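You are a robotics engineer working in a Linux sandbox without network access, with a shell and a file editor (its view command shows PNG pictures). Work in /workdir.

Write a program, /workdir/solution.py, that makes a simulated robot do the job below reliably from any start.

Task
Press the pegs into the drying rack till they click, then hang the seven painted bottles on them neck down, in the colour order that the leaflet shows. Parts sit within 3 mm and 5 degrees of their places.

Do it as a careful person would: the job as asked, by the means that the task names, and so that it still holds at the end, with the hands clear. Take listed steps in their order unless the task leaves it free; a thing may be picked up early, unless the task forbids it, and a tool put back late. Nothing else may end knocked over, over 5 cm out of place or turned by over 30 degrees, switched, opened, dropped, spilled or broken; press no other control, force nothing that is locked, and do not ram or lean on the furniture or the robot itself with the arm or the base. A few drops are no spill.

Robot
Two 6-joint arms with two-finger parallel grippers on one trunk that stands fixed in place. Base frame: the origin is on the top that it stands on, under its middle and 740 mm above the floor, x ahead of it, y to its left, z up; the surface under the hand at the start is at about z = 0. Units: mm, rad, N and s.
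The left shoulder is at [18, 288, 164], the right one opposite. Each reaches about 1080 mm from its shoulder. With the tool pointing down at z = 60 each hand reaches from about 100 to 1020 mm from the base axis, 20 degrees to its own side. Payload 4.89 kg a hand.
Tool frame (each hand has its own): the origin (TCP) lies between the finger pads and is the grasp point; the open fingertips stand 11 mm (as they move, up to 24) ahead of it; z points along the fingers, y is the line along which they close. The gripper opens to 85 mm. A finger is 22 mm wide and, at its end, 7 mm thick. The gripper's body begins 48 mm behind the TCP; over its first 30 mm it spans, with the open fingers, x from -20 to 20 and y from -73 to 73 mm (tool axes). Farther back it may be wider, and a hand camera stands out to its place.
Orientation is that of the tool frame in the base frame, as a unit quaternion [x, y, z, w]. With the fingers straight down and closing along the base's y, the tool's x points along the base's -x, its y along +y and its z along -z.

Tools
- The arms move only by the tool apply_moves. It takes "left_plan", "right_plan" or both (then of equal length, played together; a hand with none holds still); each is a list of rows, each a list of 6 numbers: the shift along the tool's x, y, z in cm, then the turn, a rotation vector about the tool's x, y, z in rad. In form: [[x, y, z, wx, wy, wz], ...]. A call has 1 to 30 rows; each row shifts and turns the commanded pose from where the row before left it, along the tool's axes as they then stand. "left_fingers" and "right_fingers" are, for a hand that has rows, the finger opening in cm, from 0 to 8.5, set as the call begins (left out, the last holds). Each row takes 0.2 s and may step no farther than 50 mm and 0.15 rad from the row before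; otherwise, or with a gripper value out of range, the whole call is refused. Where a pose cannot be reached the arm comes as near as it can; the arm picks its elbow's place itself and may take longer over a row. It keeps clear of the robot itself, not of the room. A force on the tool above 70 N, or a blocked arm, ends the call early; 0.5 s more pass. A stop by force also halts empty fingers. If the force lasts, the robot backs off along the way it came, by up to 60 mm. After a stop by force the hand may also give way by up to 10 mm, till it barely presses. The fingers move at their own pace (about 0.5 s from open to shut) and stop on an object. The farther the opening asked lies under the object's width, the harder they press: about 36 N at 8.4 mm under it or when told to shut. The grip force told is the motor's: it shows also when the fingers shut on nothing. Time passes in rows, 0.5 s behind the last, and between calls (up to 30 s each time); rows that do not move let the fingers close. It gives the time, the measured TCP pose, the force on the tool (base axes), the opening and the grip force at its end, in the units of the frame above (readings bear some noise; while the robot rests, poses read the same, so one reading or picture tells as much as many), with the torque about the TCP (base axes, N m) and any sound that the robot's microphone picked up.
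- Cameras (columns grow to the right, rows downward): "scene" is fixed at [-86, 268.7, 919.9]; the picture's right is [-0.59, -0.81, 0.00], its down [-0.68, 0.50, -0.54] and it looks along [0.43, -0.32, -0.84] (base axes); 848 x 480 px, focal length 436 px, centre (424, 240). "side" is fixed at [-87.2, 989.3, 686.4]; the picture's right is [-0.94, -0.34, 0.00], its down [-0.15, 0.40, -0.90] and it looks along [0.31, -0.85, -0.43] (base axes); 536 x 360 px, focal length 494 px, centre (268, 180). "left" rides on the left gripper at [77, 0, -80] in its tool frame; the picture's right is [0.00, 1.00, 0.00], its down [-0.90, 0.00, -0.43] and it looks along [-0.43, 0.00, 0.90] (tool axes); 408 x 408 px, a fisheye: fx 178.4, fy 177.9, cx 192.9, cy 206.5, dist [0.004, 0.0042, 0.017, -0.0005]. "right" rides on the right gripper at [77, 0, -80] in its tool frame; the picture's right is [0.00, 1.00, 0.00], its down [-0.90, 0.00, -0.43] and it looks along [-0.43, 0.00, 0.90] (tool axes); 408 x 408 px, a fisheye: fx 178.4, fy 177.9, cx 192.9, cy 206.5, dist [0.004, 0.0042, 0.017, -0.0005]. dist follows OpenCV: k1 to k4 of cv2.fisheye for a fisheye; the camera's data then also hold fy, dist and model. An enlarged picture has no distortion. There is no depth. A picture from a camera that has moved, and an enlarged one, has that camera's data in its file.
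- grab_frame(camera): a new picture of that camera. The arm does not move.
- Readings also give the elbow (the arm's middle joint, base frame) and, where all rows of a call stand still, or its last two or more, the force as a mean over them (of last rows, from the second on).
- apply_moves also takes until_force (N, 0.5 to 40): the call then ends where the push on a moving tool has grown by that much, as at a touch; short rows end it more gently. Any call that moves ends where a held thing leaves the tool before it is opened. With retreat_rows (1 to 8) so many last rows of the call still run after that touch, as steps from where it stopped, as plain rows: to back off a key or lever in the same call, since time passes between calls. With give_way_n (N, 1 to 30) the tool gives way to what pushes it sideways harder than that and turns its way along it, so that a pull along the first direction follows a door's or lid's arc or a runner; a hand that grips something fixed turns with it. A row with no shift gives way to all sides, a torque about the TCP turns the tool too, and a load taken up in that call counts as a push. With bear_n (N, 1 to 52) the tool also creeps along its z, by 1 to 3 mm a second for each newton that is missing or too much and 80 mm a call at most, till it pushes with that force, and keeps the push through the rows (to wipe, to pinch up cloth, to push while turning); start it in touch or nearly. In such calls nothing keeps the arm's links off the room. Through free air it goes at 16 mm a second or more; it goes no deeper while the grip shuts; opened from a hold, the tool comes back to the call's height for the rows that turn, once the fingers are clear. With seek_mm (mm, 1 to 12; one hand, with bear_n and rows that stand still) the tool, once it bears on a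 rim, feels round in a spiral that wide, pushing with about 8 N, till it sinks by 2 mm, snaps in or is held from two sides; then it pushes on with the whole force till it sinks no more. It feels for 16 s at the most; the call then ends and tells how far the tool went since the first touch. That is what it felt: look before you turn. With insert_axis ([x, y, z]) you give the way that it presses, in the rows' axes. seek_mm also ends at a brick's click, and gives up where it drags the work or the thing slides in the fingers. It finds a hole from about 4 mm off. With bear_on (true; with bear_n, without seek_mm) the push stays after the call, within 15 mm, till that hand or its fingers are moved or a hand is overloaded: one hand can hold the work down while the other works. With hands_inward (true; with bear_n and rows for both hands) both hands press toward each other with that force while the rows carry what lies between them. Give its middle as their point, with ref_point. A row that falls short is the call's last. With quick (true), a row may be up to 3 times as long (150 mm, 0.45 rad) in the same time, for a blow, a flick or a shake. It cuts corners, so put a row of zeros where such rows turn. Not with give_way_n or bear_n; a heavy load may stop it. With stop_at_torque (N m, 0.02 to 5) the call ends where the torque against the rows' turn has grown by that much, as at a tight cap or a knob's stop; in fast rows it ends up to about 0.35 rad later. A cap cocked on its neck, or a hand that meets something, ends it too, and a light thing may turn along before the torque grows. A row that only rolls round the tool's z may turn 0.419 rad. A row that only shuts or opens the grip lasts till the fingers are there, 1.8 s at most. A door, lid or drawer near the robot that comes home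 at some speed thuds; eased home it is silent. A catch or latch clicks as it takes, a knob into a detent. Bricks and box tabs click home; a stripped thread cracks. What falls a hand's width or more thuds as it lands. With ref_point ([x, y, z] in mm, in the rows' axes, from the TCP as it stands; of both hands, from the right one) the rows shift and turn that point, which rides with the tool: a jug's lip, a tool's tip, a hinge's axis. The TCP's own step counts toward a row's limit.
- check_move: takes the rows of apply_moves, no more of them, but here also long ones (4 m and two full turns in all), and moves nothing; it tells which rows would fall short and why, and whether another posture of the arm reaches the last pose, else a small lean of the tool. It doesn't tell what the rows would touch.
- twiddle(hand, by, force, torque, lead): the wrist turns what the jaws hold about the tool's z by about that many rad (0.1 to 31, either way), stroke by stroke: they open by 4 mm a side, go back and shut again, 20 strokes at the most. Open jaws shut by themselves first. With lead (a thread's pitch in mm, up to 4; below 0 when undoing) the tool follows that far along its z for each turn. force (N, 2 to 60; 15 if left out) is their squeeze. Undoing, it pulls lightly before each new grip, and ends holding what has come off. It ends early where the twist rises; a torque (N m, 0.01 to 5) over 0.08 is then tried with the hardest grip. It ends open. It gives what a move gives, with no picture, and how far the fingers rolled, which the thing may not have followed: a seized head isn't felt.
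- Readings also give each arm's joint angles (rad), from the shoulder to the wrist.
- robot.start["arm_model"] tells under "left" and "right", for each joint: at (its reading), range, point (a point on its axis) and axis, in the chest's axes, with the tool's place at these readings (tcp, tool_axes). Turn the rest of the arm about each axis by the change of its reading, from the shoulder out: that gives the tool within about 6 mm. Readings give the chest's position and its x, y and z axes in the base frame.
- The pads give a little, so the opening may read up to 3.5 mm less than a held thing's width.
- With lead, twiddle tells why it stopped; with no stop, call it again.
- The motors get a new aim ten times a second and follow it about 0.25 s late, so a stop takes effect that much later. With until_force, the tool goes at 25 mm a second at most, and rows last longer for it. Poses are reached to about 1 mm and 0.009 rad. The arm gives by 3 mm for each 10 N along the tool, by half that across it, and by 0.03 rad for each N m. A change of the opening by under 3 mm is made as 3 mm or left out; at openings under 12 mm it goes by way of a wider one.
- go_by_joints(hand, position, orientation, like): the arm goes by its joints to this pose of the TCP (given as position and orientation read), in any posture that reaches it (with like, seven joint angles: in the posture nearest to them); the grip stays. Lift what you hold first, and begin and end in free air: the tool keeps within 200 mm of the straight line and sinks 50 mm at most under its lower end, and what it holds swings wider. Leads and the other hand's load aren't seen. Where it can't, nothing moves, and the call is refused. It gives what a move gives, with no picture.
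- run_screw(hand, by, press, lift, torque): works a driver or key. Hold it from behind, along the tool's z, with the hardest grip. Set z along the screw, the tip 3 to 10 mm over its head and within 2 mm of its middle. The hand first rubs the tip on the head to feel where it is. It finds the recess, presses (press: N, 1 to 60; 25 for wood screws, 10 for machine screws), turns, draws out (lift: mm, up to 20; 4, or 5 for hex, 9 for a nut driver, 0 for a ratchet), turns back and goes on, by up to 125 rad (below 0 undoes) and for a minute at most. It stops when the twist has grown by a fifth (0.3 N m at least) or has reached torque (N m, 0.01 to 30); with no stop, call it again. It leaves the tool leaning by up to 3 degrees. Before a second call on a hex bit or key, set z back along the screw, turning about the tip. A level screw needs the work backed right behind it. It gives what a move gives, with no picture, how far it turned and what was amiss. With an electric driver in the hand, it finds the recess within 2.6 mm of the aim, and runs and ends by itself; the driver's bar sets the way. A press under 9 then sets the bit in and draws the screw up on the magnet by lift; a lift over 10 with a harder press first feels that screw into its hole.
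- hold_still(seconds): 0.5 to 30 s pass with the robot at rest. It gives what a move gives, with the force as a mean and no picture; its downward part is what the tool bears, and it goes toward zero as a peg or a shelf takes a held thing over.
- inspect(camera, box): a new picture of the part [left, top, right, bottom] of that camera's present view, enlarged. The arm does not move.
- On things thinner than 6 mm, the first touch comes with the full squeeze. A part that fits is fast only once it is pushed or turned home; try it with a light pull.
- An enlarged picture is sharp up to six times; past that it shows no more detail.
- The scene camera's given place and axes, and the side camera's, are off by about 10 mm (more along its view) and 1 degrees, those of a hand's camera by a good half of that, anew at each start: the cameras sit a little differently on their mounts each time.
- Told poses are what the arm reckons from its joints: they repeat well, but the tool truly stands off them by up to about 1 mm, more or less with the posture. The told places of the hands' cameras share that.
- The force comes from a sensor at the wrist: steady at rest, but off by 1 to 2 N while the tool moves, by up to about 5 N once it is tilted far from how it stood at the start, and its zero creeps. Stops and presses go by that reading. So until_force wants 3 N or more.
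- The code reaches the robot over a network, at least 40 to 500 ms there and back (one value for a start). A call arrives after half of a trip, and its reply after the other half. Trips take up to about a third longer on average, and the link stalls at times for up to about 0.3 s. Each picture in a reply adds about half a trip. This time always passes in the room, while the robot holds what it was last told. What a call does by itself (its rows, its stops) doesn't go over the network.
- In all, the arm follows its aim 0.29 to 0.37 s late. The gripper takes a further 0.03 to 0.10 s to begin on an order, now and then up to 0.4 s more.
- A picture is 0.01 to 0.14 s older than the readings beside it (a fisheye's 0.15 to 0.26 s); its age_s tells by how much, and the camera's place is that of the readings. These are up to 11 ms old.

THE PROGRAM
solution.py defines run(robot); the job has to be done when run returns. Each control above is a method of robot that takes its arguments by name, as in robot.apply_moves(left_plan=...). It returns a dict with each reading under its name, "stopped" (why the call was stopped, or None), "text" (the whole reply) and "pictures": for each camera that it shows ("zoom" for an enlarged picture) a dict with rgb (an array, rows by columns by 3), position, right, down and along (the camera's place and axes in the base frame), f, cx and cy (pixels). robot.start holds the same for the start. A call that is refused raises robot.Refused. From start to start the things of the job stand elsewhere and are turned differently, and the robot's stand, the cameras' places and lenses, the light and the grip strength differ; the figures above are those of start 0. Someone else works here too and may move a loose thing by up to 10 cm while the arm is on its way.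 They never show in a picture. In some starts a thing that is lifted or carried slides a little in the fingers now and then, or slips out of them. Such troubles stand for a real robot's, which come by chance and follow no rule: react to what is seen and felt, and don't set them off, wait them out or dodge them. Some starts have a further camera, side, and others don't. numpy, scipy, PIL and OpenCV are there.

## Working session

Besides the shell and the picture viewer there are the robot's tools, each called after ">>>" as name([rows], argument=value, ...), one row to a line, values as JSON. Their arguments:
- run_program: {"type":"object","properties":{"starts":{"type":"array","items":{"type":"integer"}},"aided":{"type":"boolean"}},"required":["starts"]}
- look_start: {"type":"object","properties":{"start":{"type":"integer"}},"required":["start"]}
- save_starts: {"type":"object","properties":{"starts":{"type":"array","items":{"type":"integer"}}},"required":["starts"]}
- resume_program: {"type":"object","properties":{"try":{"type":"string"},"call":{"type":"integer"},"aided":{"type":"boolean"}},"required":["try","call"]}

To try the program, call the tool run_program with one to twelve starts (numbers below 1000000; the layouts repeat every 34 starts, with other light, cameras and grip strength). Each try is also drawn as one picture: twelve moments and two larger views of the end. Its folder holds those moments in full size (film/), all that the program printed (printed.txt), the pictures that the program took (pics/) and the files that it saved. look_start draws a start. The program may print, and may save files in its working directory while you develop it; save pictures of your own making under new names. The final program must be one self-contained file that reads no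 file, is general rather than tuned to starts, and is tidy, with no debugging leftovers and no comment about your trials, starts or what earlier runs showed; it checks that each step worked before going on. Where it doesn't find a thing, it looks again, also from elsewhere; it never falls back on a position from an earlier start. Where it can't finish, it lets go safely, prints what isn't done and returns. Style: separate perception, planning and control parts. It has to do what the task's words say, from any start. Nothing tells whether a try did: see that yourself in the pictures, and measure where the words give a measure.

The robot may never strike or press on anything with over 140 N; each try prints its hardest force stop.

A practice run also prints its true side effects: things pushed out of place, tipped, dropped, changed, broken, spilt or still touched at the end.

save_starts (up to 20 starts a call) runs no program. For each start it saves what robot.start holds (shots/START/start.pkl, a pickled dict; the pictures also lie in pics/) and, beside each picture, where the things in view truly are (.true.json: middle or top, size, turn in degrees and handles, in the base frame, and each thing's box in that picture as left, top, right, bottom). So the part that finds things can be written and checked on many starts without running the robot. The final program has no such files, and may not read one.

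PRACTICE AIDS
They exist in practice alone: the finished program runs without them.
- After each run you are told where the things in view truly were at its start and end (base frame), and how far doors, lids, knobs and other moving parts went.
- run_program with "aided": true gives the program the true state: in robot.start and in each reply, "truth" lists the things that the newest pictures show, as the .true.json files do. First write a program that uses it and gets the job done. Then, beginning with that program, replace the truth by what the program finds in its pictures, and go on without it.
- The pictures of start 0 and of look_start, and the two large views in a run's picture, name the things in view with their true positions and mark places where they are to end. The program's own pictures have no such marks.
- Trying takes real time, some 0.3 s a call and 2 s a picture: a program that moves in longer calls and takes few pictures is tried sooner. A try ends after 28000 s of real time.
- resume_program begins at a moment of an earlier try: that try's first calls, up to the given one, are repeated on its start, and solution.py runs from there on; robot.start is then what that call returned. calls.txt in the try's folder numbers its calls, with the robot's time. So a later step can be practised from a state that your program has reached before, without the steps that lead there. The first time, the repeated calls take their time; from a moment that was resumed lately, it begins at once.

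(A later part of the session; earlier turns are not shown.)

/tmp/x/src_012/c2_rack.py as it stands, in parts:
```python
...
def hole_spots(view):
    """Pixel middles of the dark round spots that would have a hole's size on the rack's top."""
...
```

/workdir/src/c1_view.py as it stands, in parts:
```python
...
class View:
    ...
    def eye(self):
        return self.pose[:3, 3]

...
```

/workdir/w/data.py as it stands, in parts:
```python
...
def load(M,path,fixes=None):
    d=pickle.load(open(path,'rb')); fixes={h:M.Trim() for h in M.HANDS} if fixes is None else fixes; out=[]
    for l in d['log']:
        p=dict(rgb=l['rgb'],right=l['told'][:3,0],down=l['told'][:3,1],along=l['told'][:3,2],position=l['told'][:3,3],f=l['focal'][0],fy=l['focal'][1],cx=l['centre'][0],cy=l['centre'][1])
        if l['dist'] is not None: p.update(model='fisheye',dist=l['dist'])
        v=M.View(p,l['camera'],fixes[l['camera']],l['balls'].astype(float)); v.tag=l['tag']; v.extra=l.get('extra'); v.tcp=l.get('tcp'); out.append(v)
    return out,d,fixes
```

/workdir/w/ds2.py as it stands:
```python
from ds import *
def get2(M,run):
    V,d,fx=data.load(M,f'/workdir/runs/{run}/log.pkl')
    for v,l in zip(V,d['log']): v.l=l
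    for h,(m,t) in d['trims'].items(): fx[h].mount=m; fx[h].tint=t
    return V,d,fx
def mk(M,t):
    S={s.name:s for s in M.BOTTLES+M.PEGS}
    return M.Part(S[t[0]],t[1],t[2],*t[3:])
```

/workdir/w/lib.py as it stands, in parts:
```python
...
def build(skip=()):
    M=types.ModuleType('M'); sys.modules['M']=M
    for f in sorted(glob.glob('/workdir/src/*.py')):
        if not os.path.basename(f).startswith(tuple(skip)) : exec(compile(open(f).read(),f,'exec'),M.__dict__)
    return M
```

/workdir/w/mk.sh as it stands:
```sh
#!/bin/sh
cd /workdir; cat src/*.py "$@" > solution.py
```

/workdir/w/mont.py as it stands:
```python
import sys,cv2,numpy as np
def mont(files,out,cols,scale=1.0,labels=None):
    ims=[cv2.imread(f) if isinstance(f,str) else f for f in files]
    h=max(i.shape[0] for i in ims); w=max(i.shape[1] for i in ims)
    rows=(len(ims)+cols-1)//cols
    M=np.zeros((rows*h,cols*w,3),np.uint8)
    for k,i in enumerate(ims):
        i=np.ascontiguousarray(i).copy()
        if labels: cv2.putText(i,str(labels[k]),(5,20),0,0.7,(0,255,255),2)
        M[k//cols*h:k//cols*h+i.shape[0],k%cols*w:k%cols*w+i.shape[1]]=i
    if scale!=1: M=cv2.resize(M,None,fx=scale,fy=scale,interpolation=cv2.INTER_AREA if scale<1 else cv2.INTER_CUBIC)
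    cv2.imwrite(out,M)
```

```bash
cd /workdir; ls runs/016_start2044 runs/016_start2044/pics | head -70; cut -c1-200 runs/016_start2044/calls.txt | tail -32
```

```text
runs/016_start2044:
calls.txt
film
film.png
pics
printed.txt
solution.py

runs/016_start2044/pics:
000_left.json
000_left.png
000_right.json
000_right.png
000_scene.json
000_scene.png
000_side.json
000_side.png
003_zoom.json
003_zoom.png
004_zoom.json
004_zoom.png
006_zoom.json
006_zoom.png
007_zoom.json
007_zoom.png
011_zoom.json
011_zoom.png
012_zoom.json
012_zoom.png
013_zoom.json
013_zoom.png
014_zoom.json
014_zoom.png
018_zoom.json
018_zoom.png
019_zoom.json
019_zoom.png
020_zoom.json
020_zoom.png
021_zoom.json
021_zoom.png
025_zoom.json
025_zoom.png
026_zoom.json
026_zoom.png
027_zoom.json
027_zoom.png
028_zoom.json
028_zoom.png
032_zoom.json
032_zoom.png
033_zoom.json
033_zoom.png
034_zoom.json
034_zoom.png
035_zoom.json
035_zoom.png
039_zoom.json
039_zoom.png
040_zoom.json
040_zoom.png
041_zoom.json
041_zoom.png
042_zoom.json
042_zoom.png
046_zoom.json
046_zoom.png
051_zoom.json
051_zoom.png
055_zoom.json
22 26.9 s inspect
23 27.7 s inspect
24 28.4 s inspect
25 29.2 s check_move
26 33.7 s apply_moves
27 34.2 s inspect
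28 35.2 s inspect
29 35.9 s inspect
30 36.6 s inspect
31 37.4 s check_move
32 42.0 s apply_moves
33 42.5 s inspect
34 43.4 s inspect
35 44.2 s inspect
36 44.9 s inspect
37 47.3 s check_move
38 51.0 s apply_moves
39 51.5 s inspect
40 52.4 s check_move
41 57.8 s apply_moves
42 58.4 s inspect
43 59.2 s check_move
44 63.5 s apply_moves
45 64.3 s inspect
46 93.7 s check_move
47 98.4 s apply_moves
48 98.9 s inspect
49 116.7 s check_move
50 122.8 s apply_moves
51 123.3 s inspect
52 124.5 s check_move
53 127.8 s apply_moves
```

View /workdir/runs/016_start2046/film.png

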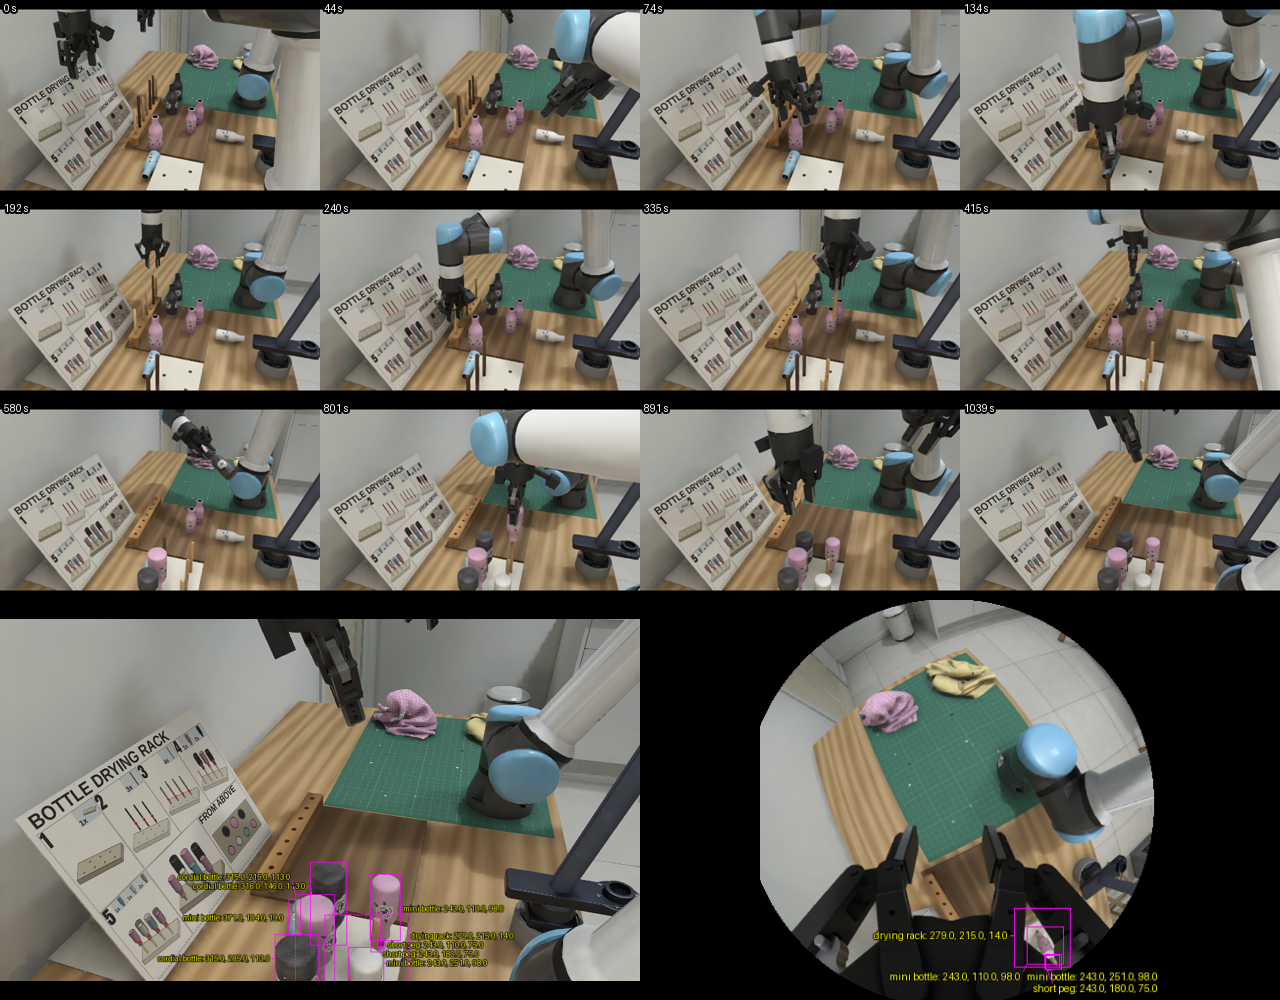

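```bash
cd /workdir; cp solution.py w/solution_016.py; w/mk.sh w/dev.py
```

```text
(no output)
```

>>> run_program(starts=[2044,2046], aided=true)

```text
start 2044: the program ran to its end; ended at 176 s after 55 calls; force stops 0; side effects: none; picture: runs/017_start2044/film.png
truly, at the start (base frame, mm): mini bottle middle [250.0, -466.0, 59.0], turned -90.0 degrees; mini bottle middle [254.0, -403.0, 59.0], turned 141.0 degrees; mini bottle middle [298.0, -276.0, 59.0], turned 162.0 degrees; mini bottle middle [138.0, -310.0, 20.0], turned -87.0 degrees; cordial bottle middle [325.0, -530.0, 74.0], turned 175.0 degrees; cordial bottle middle [371.0, -298.0, 74.0], turned -180.0 degrees; cordial bottle middle [373.0, -677.0, 65.0], turned 121.0 degrees; short peg middle [460.0, -299.0, 80.0], turned -90.0 degrees; short peg middle [460.0, -383.0, 80.0], turned -90.0 degrees; short peg middle [460.0, -425.0, 80.0], turned -90.0 degrees; short peg middle [460.0, -551.0, 80.0], turned -90.0 degrees; long peg middle [460.0, -341.0, 95.0], turned -90.0 degrees; long peg middle [460.0, -467.0, 95.0], turned -90.0 degrees; long peg middle [460.0, -509.0, 95.0], turned -90.0 degrees; fingertip dauber middle [432.0, 75.0, 50.0], turned -90.0 degrees; bottle board middle [350.0, -425.0, 22.0], turned -90.0 degrees
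truly, at the end (base frame, mm): mini bottle middle [250.0, -466.0, 59.0], turned -90.0 degrees; mini bottle middle [254.0, -403.0, 59.0], turned 141.0 degrees; mini bottle middle [298.0, -276.0, 59.0], turned 162.0 degrees; mini bottle middle [138.0, -310.0, 20.0], turned -87.0 degrees; cordial bottle middle [325.0, -530.0, 74.0], turned 175.0 degrees; cordial bottle middle [371.0, -298.0, 74.0], turned -180.0 degrees; cordial bottle middle [373.0, -677.0, 65.0], turned 121.0 degrees; short peg middle [460.0, -299.0, 80.0], turned -90.0 degrees; short peg middle [460.0, -383.0, 80.0], turned -90.0 degrees; short peg middle [460.0, -425.0, 80.0], turned -90.0 degrees; short peg middle [460.0, -551.0, 80.0], turned -90.0 degrees; long peg middle [460.0, -341.0, 95.0], turned -90.0 degrees; long peg middle [460.0, -467.0, 95.0], turned -90.0 degrees; long peg middle [460.0, -509.0, 95.0], turned -90.0 degrees; bottle board middle [350.0, -425.0, 22.0], turned -90.0 degrees; drying rack middle [280.0, -85.0, 14.0], turned -90.0 degrees
Stopping: a camera gets too few good sights of the rack.
Not done: the long peg for place 1 is not pressed home; the long peg for place 2 is not pressed home; the long peg for place 3 is not pressed home; the short pe
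END 175

start 2046: the program ran to its end; ended at 953 s after 534 calls; force stops 0; side effects: none; picture: runs/017_start2046/film.png
truly, at the start (base frame, mm): mini bottle middle [263.0, -178.0, 59.0], turned -95.0 degrees; mini bottle middle [136.0, -105.0, 20.0], turned 88.0 degrees; mini bottle middle [371.0, 110.0, 20.0], turned 180.0 degrees; mini bottle middle [283.0, -113.0, 59.0], turned -50.0 degrees; cordial bottle middle [388.0, -349.0, 65.0], turned -41.0 degrees; cordial bottle middle [383.0, 12.0, 74.0], turned 144.0 degrees; cordial bottle middle [382.0, -219.0, 74.0], turned 25.0 degrees; short peg middle [460.0, 1.0, 80.0], turned -90.0 degrees; short peg middle [460.0, -83.0, 80.0], turned -90.0 degrees; short peg middle [460.0, -125.0, 80.0], turned -90.0 degrees; short peg middle [460.0, -251.0, 80.0], turned -90.0 degrees; long peg middle [460.0, -41.0, 95.0], turned -90.0 degrees; long peg middle [460.0, -167.0, 95.0], turned -90.0 degrees; long peg middle [460.0, -209.0, 95.0], turned -90.0 degrees; drying rack leaflet middle [625.0, 51.0, 133.0], turned -92.0 degrees; fingertip dauber middle [431.0, 375.0, 50.0], turned -90.0 degrees
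truly, at the end (base frame, mm): mini bottle middle [244.0, 321.0, 98.0], turned -43.0 degrees; mini bottle middle [245.0, 250.0, 98.0], turned 80.0 degrees; mini bottle middle [244.0, 180.0, 98.0], turned -166.0 degrees; mini bottle middle [244.0, 111.0, 98.0], turned 125.0 degrees; cordial bottle middle [317.0, 144.0, 113.0], turned -169.0 degrees; cordial bottle middle [316.0, 216.0, 113.0], turned 77.0 degrees; cordial bottle middle [316.0, 285.0, 113.0], turned -178.0 degrees; short peg middle [244.0, 250.0, 75.0], turned -60.0 degrees; short peg middle [244.0, 180.0, 75.0], turned -59.0 degrees; short peg middle [244.0, 110.0, 75.0], turned -59.0 degrees; short peg middle [244.0, 320.0, 75.0], turned -30.0 degrees; long peg middle [316.0, 285.0, 90.0], turned -60.0 degrees; long peg middle [316.0, 215.0, 90.0], turned -45.0 degrees; long peg middle [316.0, 145.0, 90.0], turned -45.0 degrees; drying rack middle [280.0, 215.0, 14.0], turned -90.0 degrees; fingertip dauber middle [431.0, 375.0, 50.0], turned -90.0 degrees
Setback: the left hand missed the blue mini bottle: the fingers shut to 17 mm.
All pegs are pressed home and all bottles hang.
END 952
```

```bash
cd /workdir; cut -c1-250 runs/017_start2044/out.txt; grep -n -B4 -A12 Setback runs/017_start2046/out.txt | cut -c1-260; grep -n '====' runs/017_start2046/out.txt | cut -c1-150
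```

```text
96 would_reach NO left [1.39, 0.34, 1.57, 1.7, 2.14, -1.68]
96 would_reach NO left [1.39, 0.34, 1.57, 1.7, 2.14, -1.68]
96 would_reach NO left [1.39, 0.34, 1.57, 1.7, 2.14, -1.68]
96 would_reach NO left [1.39, 0.34, 1.57, 1.7, 2.14, -1.68]
175 calibrate [278.8 -85.1  28.3] 0.06 {'left': 7, 'right': 3}
175 calibrate [278.8 -85.1  28.5] 0.06 {'left': 7, 'right': 3}
175 calibrate [278.8 -85.1  28.6] 0.06 {'left': 7, 'right': 3}
Stopping: a camera gets too few good sights of the rack.
Not done: the long peg for place 1 is not pressed home; the long peg for place 2 is not pressed home; the long peg for place 3 is not pressed home; the short peg for place 4 is not pressed home; the short peg for place 5 is not pressed home; the shor
END 175
82-657 sight_place c0.88/1.0 [0.5 1.2 0. ]
83-665 feel short [ 1.  -0.2  9. ] F [0.3 0.1 1.6] rot [-0.2  1.4  0. ]
84-669 next_errand ==== 5 blue mini bottle [370. 109.  29.] left 90 [1. 0. 0.] > right [0. 0. 1.]
85-680 confirm c0.62/1.0 [ 4.   3.8 -0.6] err [3.5 2.6 8.3] tilt 90.1/90
86:Setback: the left hand missed the blue mini bottle: the fingers shut to 17 mm.
87-705 rack_move c0.92/2.0 [280.6 214.   28.7] by [ 0.1 -1.   0.1]
88-730 search ['black', 'pink', 'black', 'pink', 'white', 'blue', 'pink'] missing [] [('blue mini bottle', [381.0, 108.0, 20.0], 'L'), ('pink mini bottle', [283.0, -112.0, 59.0], ''), ('pink mini bottle', [264.0, -177.0, 59.0], '')]
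89-730 next_errand ==== 5 blue mini bottle [381. 108.  20.] left 90 [-1.  0.  0.] > right [0. 0. 1.]
90-743 confirm c0.83/1.0 [ 0.5 -0.4  0.8] err [ 1.3 -0.9  0.9] tilt 90.0/90
91-753 fit_load 1 c0.80/1.0 foot [ 1.4 -0.  -0. ] end [ 1.4 -0.1  0.1] err [ 1.1 -1.4  1.6] tilt 89.7/91
92-763 fit_load 2 c0.64/1.9 foot [ 0.1 -0.5 -0.2] end [ 0.1 -0.5 -0.1] err [0.9 1.  0.7] tilt 171.9/173
93-783 fit_load 1 c0.82/1.0 foot [-1.3 -0.5  0.7] end [-1.9 -0.4  0.7] err [0.2 1.  0.2] tilt 179.6/179
94-783 sight_place c0.87/1.0 [-0.9 -1.7  0. ]
95-791 feel short [-1.4  0.1 12.9] F [0.1 0.3 1.1] rot [ 7.7 -3.8  0. ]
96-794 next_errand ==== 6 pink mini bottle [ 283. -112.   59.] left 91 [ 0.  0. -1.] > right [0. 0. 1.]
97-806 confirm c0.83/1.0 [ 0.9 -1.9  0.6] err [ 1.4 -0.7  0.7] tilt 0.1/0
98-830 fit_load 2 c0.69/1.9 foot [2.9 0.2 2.2] end [ 2.6 -0.2  2.2] err [-0.4 -1.3  1.3] tilt 129.6/130
3:78 next_errand ==== 0 long peg [459. -40.  94.] right 143 [ 0.  0. -1.] > right [ 0.  0. -1.]
11:138 next_errand ==== 1 long peg [ 459. -166.   94.] right 143 [ 0.  0. -1.] > right [ 0.  0. -1.]
19:181 next_errand ==== 2 long peg [ 459. -208.   94.] right 143 [ 0.  0. -1.] > right [ 0.  0. -1.]
27:223 next_errand ==== 4 short peg [458.   2.  80.] right 113 [ 0.  0. -1.] > right [ 0.  0. -1.]
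35:265 next_errand ==== 5 short peg [459. -82.  80.] right 113 [ 0.  0. -1.] > right [ 0.  0. -1.]
43:308 next_errand ==== 6 short peg [ 459. -124.   80.] right 113 [ 0.  0. -1.] > right [ 0.  0. -1.]
51:349 next_errand ==== 3 short peg [ 460. -250.   80.] right 113 [ 0.  0. -1.] > right [ 0.  0. -1.]
59:393 next_errand ==== 0 black cordial bottle [ 383. -217.   74.] left 121 [ 0.  0. -1.] > right [0. 0. 1.]
65:471 next_errand ==== 1 pink cordial bottle [383.  11.  74.] left 121 [ 0.  0. -1.] > right [0. 0. 1.]
71:546 next_errand ==== 2 black cordial bottle [ 387. -346.   74.] right 121 [ 0.  0. -1.] > left [0. 0. 1.]
77:605 next_errand ==== 4 white mini bottle [ 138. -104.   24.] left 46 [-1.  0.  0.] > right [0. 0. 1.]
84:669 next_errand ==== 5 blue mini bottle [370. 109.  29.] left 90 [1. 0. 0.] > right [0. 0. 1.]
89:730 next_errand ==== 5 blue mini bottle [381. 108.  20.] left 90 [-1.  0.  0.] > right [0. 0. 1.]
96:794 next_errand ==== 6 pink mini bottle [ 283. -112.   59.] left 91 [ 0.  0. -1.] > right [0. 0. 1.]
102:865 next_errand ==== 3 pink mini bottle [ 264. -177.   59.] left 91 [ 0.  0. -1.] > right [0. 0. 1.]
```

```bash
cd /workdir/w; cat > q32.py <<'E'
from ds2 import *
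from mont import mont
M=build(); V,d,fx=data.load(M,'/workdir/runs/017_start2044/log.pkl')
for v,l in zip(V,d['log']): print(l['tag'],l['camera'],round(l['time']),v.eye.round(),len(M.hole_spots(v))) if l['tag']=='cal' else None
print([(t[0],t[1].round().tolist()) for t in d['log'][-1]['parts']])
print([(l['camera'],round(l['time']),v.eye.round().tolist()) for v,l in list(zip(V,d['log']))[:24:4]])
E
python q32.py
```

```text
cal left 50 [381.  30. 387.] 7
cal left 56 [ 361. -164.  323.] 7
cal left 96 [166.  30. 387.] 7
cal left 141 [273. -77. 417.] 7
[('cordial bottle', [436.0, 184.0, 4.0]), ('cordial bottle', [548.0, 484.0, 4.0]), ('cordial bottle', [132.0, 412.0, 4.0]), ('cordial bottle', [440.0, 264.0, 4.0]), ('cordial bottle', [432.0, 300.0, 4.0]), ('cordial bottle', [368.0, -304.0, 4.0]), ('cordial bottle', [380.0, -680.0, 4.0]), ('cordial bottle', [600.0, 520.0, 4.0]), ('cordial bottle', [328.0, -532.0, 4.0]), ('cordial bottle', [128.0, -428.0, 4.0]), ('cordial bottle', [548.0, 324.0, 4.0]), ('cordial bottle', [600.0, 412.0, 4.0]), ('cordial bottle', [124.0, -460.0, 4.0]), ('cordial bottle', [572.0, 504.0, 4.0]), ('cordial bottle', [256.0, -472.0, 4.0]), ('cordial bottle', [60.0, -484.0, 4.0]), ('cordial bottle', [256.0, -416.0, 4.0]), ('cordial bottle', [128.0, 380.0, 4.0]), ('cordial bottle', [596.0, 112.0, 4.0]), ('cordial bottle', [432.0, 332.0, 4.0]), ('cordial bottle', [624.0, 544.0, 4.0]), ('cordial bottle', [536.0, -340.0, 4.0]), ('mini bottle', [436.0, 328.0, 4.0]), ('mini bottle', [536.0, -340.0, 4.0]), ('mini bottle', [364.0, -304.0, 4.0]), ('mini bottle', [544.0, 488.0, 4.0]), ('mini bottle', [384.0, -684.0, 4.0]), ('mini bottle', [292.0, -280.0, 4.0]), ('mini bottle', [444.0, 292.0, 4.0]), ('mini bottle', [328.0, -532.0, 4.0]), ('mini bottle', [256.0,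 -412.0, 4.0]), ('mini bottle', [252.0, -472.0, 4.0]), ('mini bottle', [572.0, 504.0, 4.0]), ('mini bottle', [60.0, -484.0, 4.0]), ('mini bottle', [436.0, 360.0, 4.0]), ('mini bottle', [624.0, 544.0, 4.0]), ('mini bottle', [128.0, 424.0, 4.0]), ('mini bottle', [128.0, -412.0, 4.0]), ('mini bottle', [604.0, 516.0, 4.0]), ('mini bottle', [436.0, 184.0, 4.0]), ('mini bottle', [124.0, -452.0, 4.0]), ('mini bottle', [548.0, 324.0, 4.0]), ('mini bottle', [440.0, 256.0, 4.0]), ('mini bottle', [600.0, 412.0, 4.0]), ('mini bottle', [564.0, 112.0, 4.0]), ('mini bottle', [140.0, 396.0, 4.0]), ('mini bottle', [596.0, 112.0, 4.0]), ('mini bottle', [172.0, -280.0, 4.0]), ('mini bottle', [432.0, 392.0, 4.0]), ('mini bottle', [536.0, 456.0, 4.0]), ('mini bottle', [108.0, 356.0, 4.0]), ('mini bottle', [608.0, 308.0, 4.0])]
[('left', 4, [330.0, 129.0, 460.0]), ('left', 10, [329.0, 266.0, 522.0]), ('right', 19, [331.0, -264.0, 523.0]), ('right', 26, [331.0, -400.0, 460.0]), ('right', 34, [331.0, -660.0, 460.0]), ('left', 42, [328.0, 4.0, 522.0])]
```

```bash
cd /workdir; ls src w; cat w/mk.sh; wc -l src/*; cat src/g_scout.py
```

```text
src:
a_head.py
b_parts.py
c1_view.py
c2_rack.py
c3_outline.py
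c4_find.py
d1_plan.py
d2_grips.py
d3_choice.py
e_control.py
f_mover.py
g_scout.py
h_handler.py
j_job.py

w:
a.png
b.png
basic.py
c1.py
cal0.py
cal1.py
cam.py
collect.py
data.py
dev.py
ds.py
ds2.py
ed.py
fake.py
h1.py
h2.py
h3.py
h4.py
h5.py
h6.py
h7.py
h8.py
kin.py
l1.py
lib.py
lib0.py
lib1.py
loads.py
m0.png
m1.png
m2.png
mk.sh
mont.py
o_new.txt
o_old.txt
p1.py
p2.py
p3.py
p4.py
p5.py
p6.py
p7.py
p8.py
p8b.py
q1.py
q10.py
q11.py
q12.py
q13.py
q14.py
q15.py
q16.py
q17.py
q18.py
q19.py
q2.py
q20.py
q21.py
q22.py
q23.py
q24.py
q25.py
q26.py
q27.py
q28.py
q29.py
q3.py
q30.py
q31.py
q32.py
q4.py
q5.py
q6.py
q7.py
q8.py
q9.py
rep.py
solution_016.py
t1.py
t2.py
t3.py
t4.py
t5.py
t6.py
t7.py
t8.py
t9.py
task_map.py
task_truth.py
truth.py
v1.py
world.py
#!/bin/sh
cd /workdir; cat src/*.py "$@" > solution.py
    86 src/a_head.py
   152 src/b_parts.py
   115 src/c1_view.py
    87 src/c2_rack.py
   198 src/c3_outline.py
   304 src/c4_find.py
   343 src/d1_plan.py
   220 src/d2_grips.py
    42 src/d3_choice.py
   196 src/e_control.py
   120 src/f_mover.py
   208 src/g_scout.py
   197 src/h_handler.py
   159 src/j_job.py
  2427 total


class Scout:
    """Takes the cameras about, and keeps the bench true to what they see."""

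    SPOTS = (("left", 130), ("left", 400), ("right", -130), ("right", -400), ("right", -660), ("left", -130))
    SHIFTS = ((0, 0, 0), (-80, 130, 0), (50, -110, 0))

    def __init__(self, rig, mover, bench):
        self.rig, self.mover, self.bench = rig, mover, bench
        self.shifts = itertools.cycle(self.SHIFTS)

    def overview(self):
        """Pictures of the whole table from above, each part of it from two or three standpoints, and from other ones
        than the last time."""
        views, shift = [], next(self.shifts)
        for hand, y in self.SPOTS:
            spot = np.array([330.0, y, 0]) + shift
            if self.mover.look_from([hand], spot, (460, 540), (0, 0.25, 0.5, 0.75), lambda poses, lines: -4000 * lines[:, 2]):
                views += [self.rig.close_up(hand, spot + [dx, dy, 0], 165) for dx in (-130, 130) for dy in (-115, 115)]
        return views

    def overviews(self, first=None):
        """Yields the given overview, and then a few fresh ones for as long as they are asked for."""
        yield first or self.overview()
        for _ in self.SHIFTS[1:]:
            yield self.overview()

    def look_around(self, hands, points, border, count, distances, leans, earlier=(), side=None):
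        """Pictures of these points from standpoints as unlike each other, and the earlier views', as can be; if a side
        is given, from that side."""
        middle, views = np.mean(points, 0), []

        def novelty(poses, lines):
            known = [*earlier, *views]
            turned = np.min([angle_between(poses[:, :3, 1], view.pose[:3, 0]) for view in known] or [0], 0)
            apart = np.min([angle_between(lines, middle - view.eye) for view in known] or [0], 0)
            worth = 900 * np.minimum(turned, 1.5) + 1500 * np.minimum(apart, 0.6)
            return worth if side is None else np.where(lines @ side < -0.55, worth, -np.inf)

        for _ in range(count):
            hand = self.mover.look_from(hands, middle, distances, leans, novelty)
            if hand:
                views.append(self.rig.close_up(hand, points, border))
        return views

    def free_room(self, parts=()):
        """The room that loose parts cannot be in: the fixtures, the robot's feet, and these parts."""
        feet = [(pose_of(arm.base * [1, 1, 0], X, Z), np.array([60, 60, 200])) for arm in self.rig.arms.values()]
        return Room([*parts, *self.bench.mounted], [*self.bench.fixtures(), *feet])

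    def survey(self):
        """Find the rack, the holder and the leaflet, trim the cameras, and find the loose parts."""
        bench, mover, views = self.bench, self.mover, []
        mover.guard_shoulders()
        for hand in HANDS:
            mover.unfold(hand)
        for fresh in self.overviews():
            views += fresh
            bench.rack = find_rack(views) if views else None
            if bench.rack is not None:
                break
        else:
            raise Trouble("the rack is not found")
        bench.loose = [guess for guess in bottle_guesses(fresh, self.free_room()) if not guess.lying]
        mover.limit_pans()
        self.trim_cameras(views)
        for views in self.overviews(fresh):
            slots = find_holder(views, self.free_room())
            pegs = [] if slots is None else standing_pegs(views, slots)
            plan = find_plan(views, part_balls(pegs))
            if plan is not None and len(pegs) >= len(HOLES) - 1:
                break
        else:
            raise Trouble("the leaflet or the pegs' holder is not found")
        bench.slots, bench.plan = slots, plan
        bench.loose += pegs
        self.search(views)

    def trim_cameras(self, overview):
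        """Find each hand camera's true mount and its tint, and the rack's exact pose, from pictures of its holes."""
        bench, views = self.bench, {hand: [] for hand in HANDS}
        overview = [view for view in overview if view.shows(place(bench.rack, HOLES)).sum() >= 3]
        wanting = dict.fromkeys(HANDS, 5)
        for _ in range(3):
            for hand, count in wanting.items():
                views[hand] += self.look_around([hand], place(bench.rack, HOLES), 22, count, (250, 320, 390), (0, 0.4, 0.7), views[hand])
            bench.rack, agreeing = calibrate(views["left"] + views["right"] + overview, bench.rack, self.rig.trims)
            wanting = {hand: 2 for hand in HANDS if agreeing[hand] < 4 or not views[hand]}
            if not wanting:
                break
        else:
            raise Trouble("a camera gets too few good sights of the rack")
        for hand in HANDS:
            self.rig.trims[hand].tint = rack_tint(views[hand], bench.rack)

    def read_leaflet(self, views=()):
        """Read the colour order; where these views do not show it all, from near by."""
        bench, close = self.bench, []
        for _ in range(4):
            order = read_plan(views, bench.plan, part_balls(bench.parts))
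            if all(order):
                bench.order = order
                return
            discs = place(bench.plan, PLAN_SCALE * HOLES)
            close += self.look_around(HANDS, discs, 130, 2, (330, 400), (0.2, 0.4, 0.65), close, bench.plan[:3, 2])
            plan, views = find_plan(close, part_balls(bench.parts)), close
            bench.plan = bench.plan if plan is None else plan
        raise Trouble("the leaflet's colour order cannot be read")

    def search(self, views=None):
        """Find the loose parts afresh, looking again from elsewhere while some are missing."""
        bench, pegs, bottles = self.bench, [], []
        if views is None:
            self.mover.guard_shoulders()
        for views in self.overviews(views):
            pegs = max(self.loose_pegs(views), pegs, key=len)
            fresh = [self.second_look(views, bottle) for bottle in find_bottles(views, self.free_room(pegs))]
            bottles = fresh + [old for old in bottles if not any(overlap(old, new) for new in fresh) and not is_gone(views, old)]
            wanted = Counter(shape for shape, _ in bench.wanted().elements())
            bench.loose = [part for shape, count in wanted.items()
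                           for part in [part for part in pegs + bottles if part.shape is shape][:count]]
            if not all(bench.order):
                self.read_leaflet(views)
            if bench.missing() and len(bench.loose) == wanted.total():
                self.read_leaflet()
            if not bench.missing():
                break
        self.mover.limit_pans()

    def loose_pegs(self, views):
        """The pegs in the holder. If they are too few, the holder may have shifted, or some lie about."""
        bench = self.bench
        wanted = Counter(shape for shape, _ in bench.wanted().elements() if shape in PEGS)
        pegs = standing_pegs(views, bench.slots) if wanted else []
        slots = find_holder(views, self.free_room()) if len(pegs) < wanted.total() else None
        if slots is not None and len(standing := standing_pegs(views, slots)) > len(pegs):
            bench.slots, pegs = slots, standing
        if len(pegs) < wanted.total():
            lacking = wanted - Counter(peg.shape for peg in pegs)
            fallen = fallen_pegs(views, lacking, bench.rack, self.free_room(pegs))
            pegs += [self.second_look(views, peg) for peg in fallen[:lacking.total()]]
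        return pegs

    def second_look(self, views, part):
        """A part that only one standpoint shows is looked at from another, to tell how high it rests."""
        points = part.point(np.linspace(0, part.shape.length, 5))
        views = views_of(views, points)
        if sum(view.shows(points).mean() for view in views) > 1.7:
            return part
        views += self.look_around(HANDS, points, part.shape.radius + 20, 1, (330, 420, 520), (0, 0.3, 0.6), views)
        return settle(views, part, [])[0]

    def confirm(self, hand, part):
        """Where a loose part is seen to be from close by; it and its neighbours have to be still in their places."""
        rig, bench = self.rig, self.bench
        wide = rig.picture(hand)
        for bottle in bench.loose:
            if bottle.shape in BOTTLES and norm(bottle.middle - part.middle) < 220 and is_gone([wide], bottle, bench.parts):
                raise Moved(f"the {bottle} is no longer in its place")
        view = rig.close_up(hand, [part.foot, part.end], part.shape.radius + 15)
        seen, fit = refit([view], part, 1.5 if part.shape in PEGS else 3, bench.parts)
        if fit.clarity < 0.5:
            raise Moved(f"the {part} is not seen in its place")
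        return seen

    def measure_load(self, hand, helper=None):
        """See how the load lies in the fingers, with the hand's own camera and that of a helper."""
        rig, part = self.rig, self.rig.held(hand)
        views = [rig.close_up(one, [part.foot, part.end], part.shape.radius + 15) for one in (hand, helper) if one]
        seen, fit = fit_load(views, part, rig.pose(hand))
        if fit.clarity > 0.45:
            rig.load[hand] = seen.moved(np.linalg.inv(rig.pose(hand)))

    def sight_place(self, hand, index):
        """How far a laden hand's camera sees a hole of the rack, or the peg in it, off its known place."""
        rig, bench = self.rig, self.bench
        hole, peg, others = bench.hole(index), bench.pegs.get(index), [*bench.parts, rig.held(hand)]
        view = rig.close_up(hand, [hole, peg.end] if peg else hole, 25)
        if peg:
            fit = refit([view], peg, 1.5, others, rise=0.3, lean=0.001)[1]
        else:
            fit = fit_outline([view], lambda move, eye: ring(place(move, hole), Z, HOLE_RADIUS, 32), pose_of(hole, X, Z),
                              [2, 2, 0, 0, 0, 0], part_balls(others))
        if fit.clarity < 0.35 and fit.seen > 0.7:
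            rig.arms[hand].failed.append(rig.joints(hand))
            raise Moved(f"the {peg or 'hole'} is not seen in its place")
        top = peg.end if peg else hole
        return (place(fit.move, top) - top) * [1, 1, 0] * (fit.clarity > 0.55 and fit.seen > 0.45)

    def look_at_rack(self):
        """Pictures of the rack and what is on it from three sides, by which its pose is brought up to date."""
        bench, hands = self.bench, [hand for hand in HANDS if self.rig.load[hand] is None]
        for border in (35, 130):
            corners = place(bench.rack, np.r_[HOLES, HOLES + 150 * Z])
            views = self.look_around(hands, corners, border, 3, (340, 420, 500), (0.3, 0.55, 0.8))
            move = rack_move(views, bench.rack, bench.mounted)
            if move is not None:
                bench.move_rack(move)
                break
        return views

    def hanging_at(self, views, index):
        """The bottle that these views show on that peg, or None."""
        bench = self.bench
        others = [bottle for place_index, bottle in bench.bottles.items() if place_index != index]
        seen, fit = refit(views, bench.hung_bottle(index), 2, others, rise=1.5, lean=0.015)
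        return seen if fit.clarity > 0.5 else None
```

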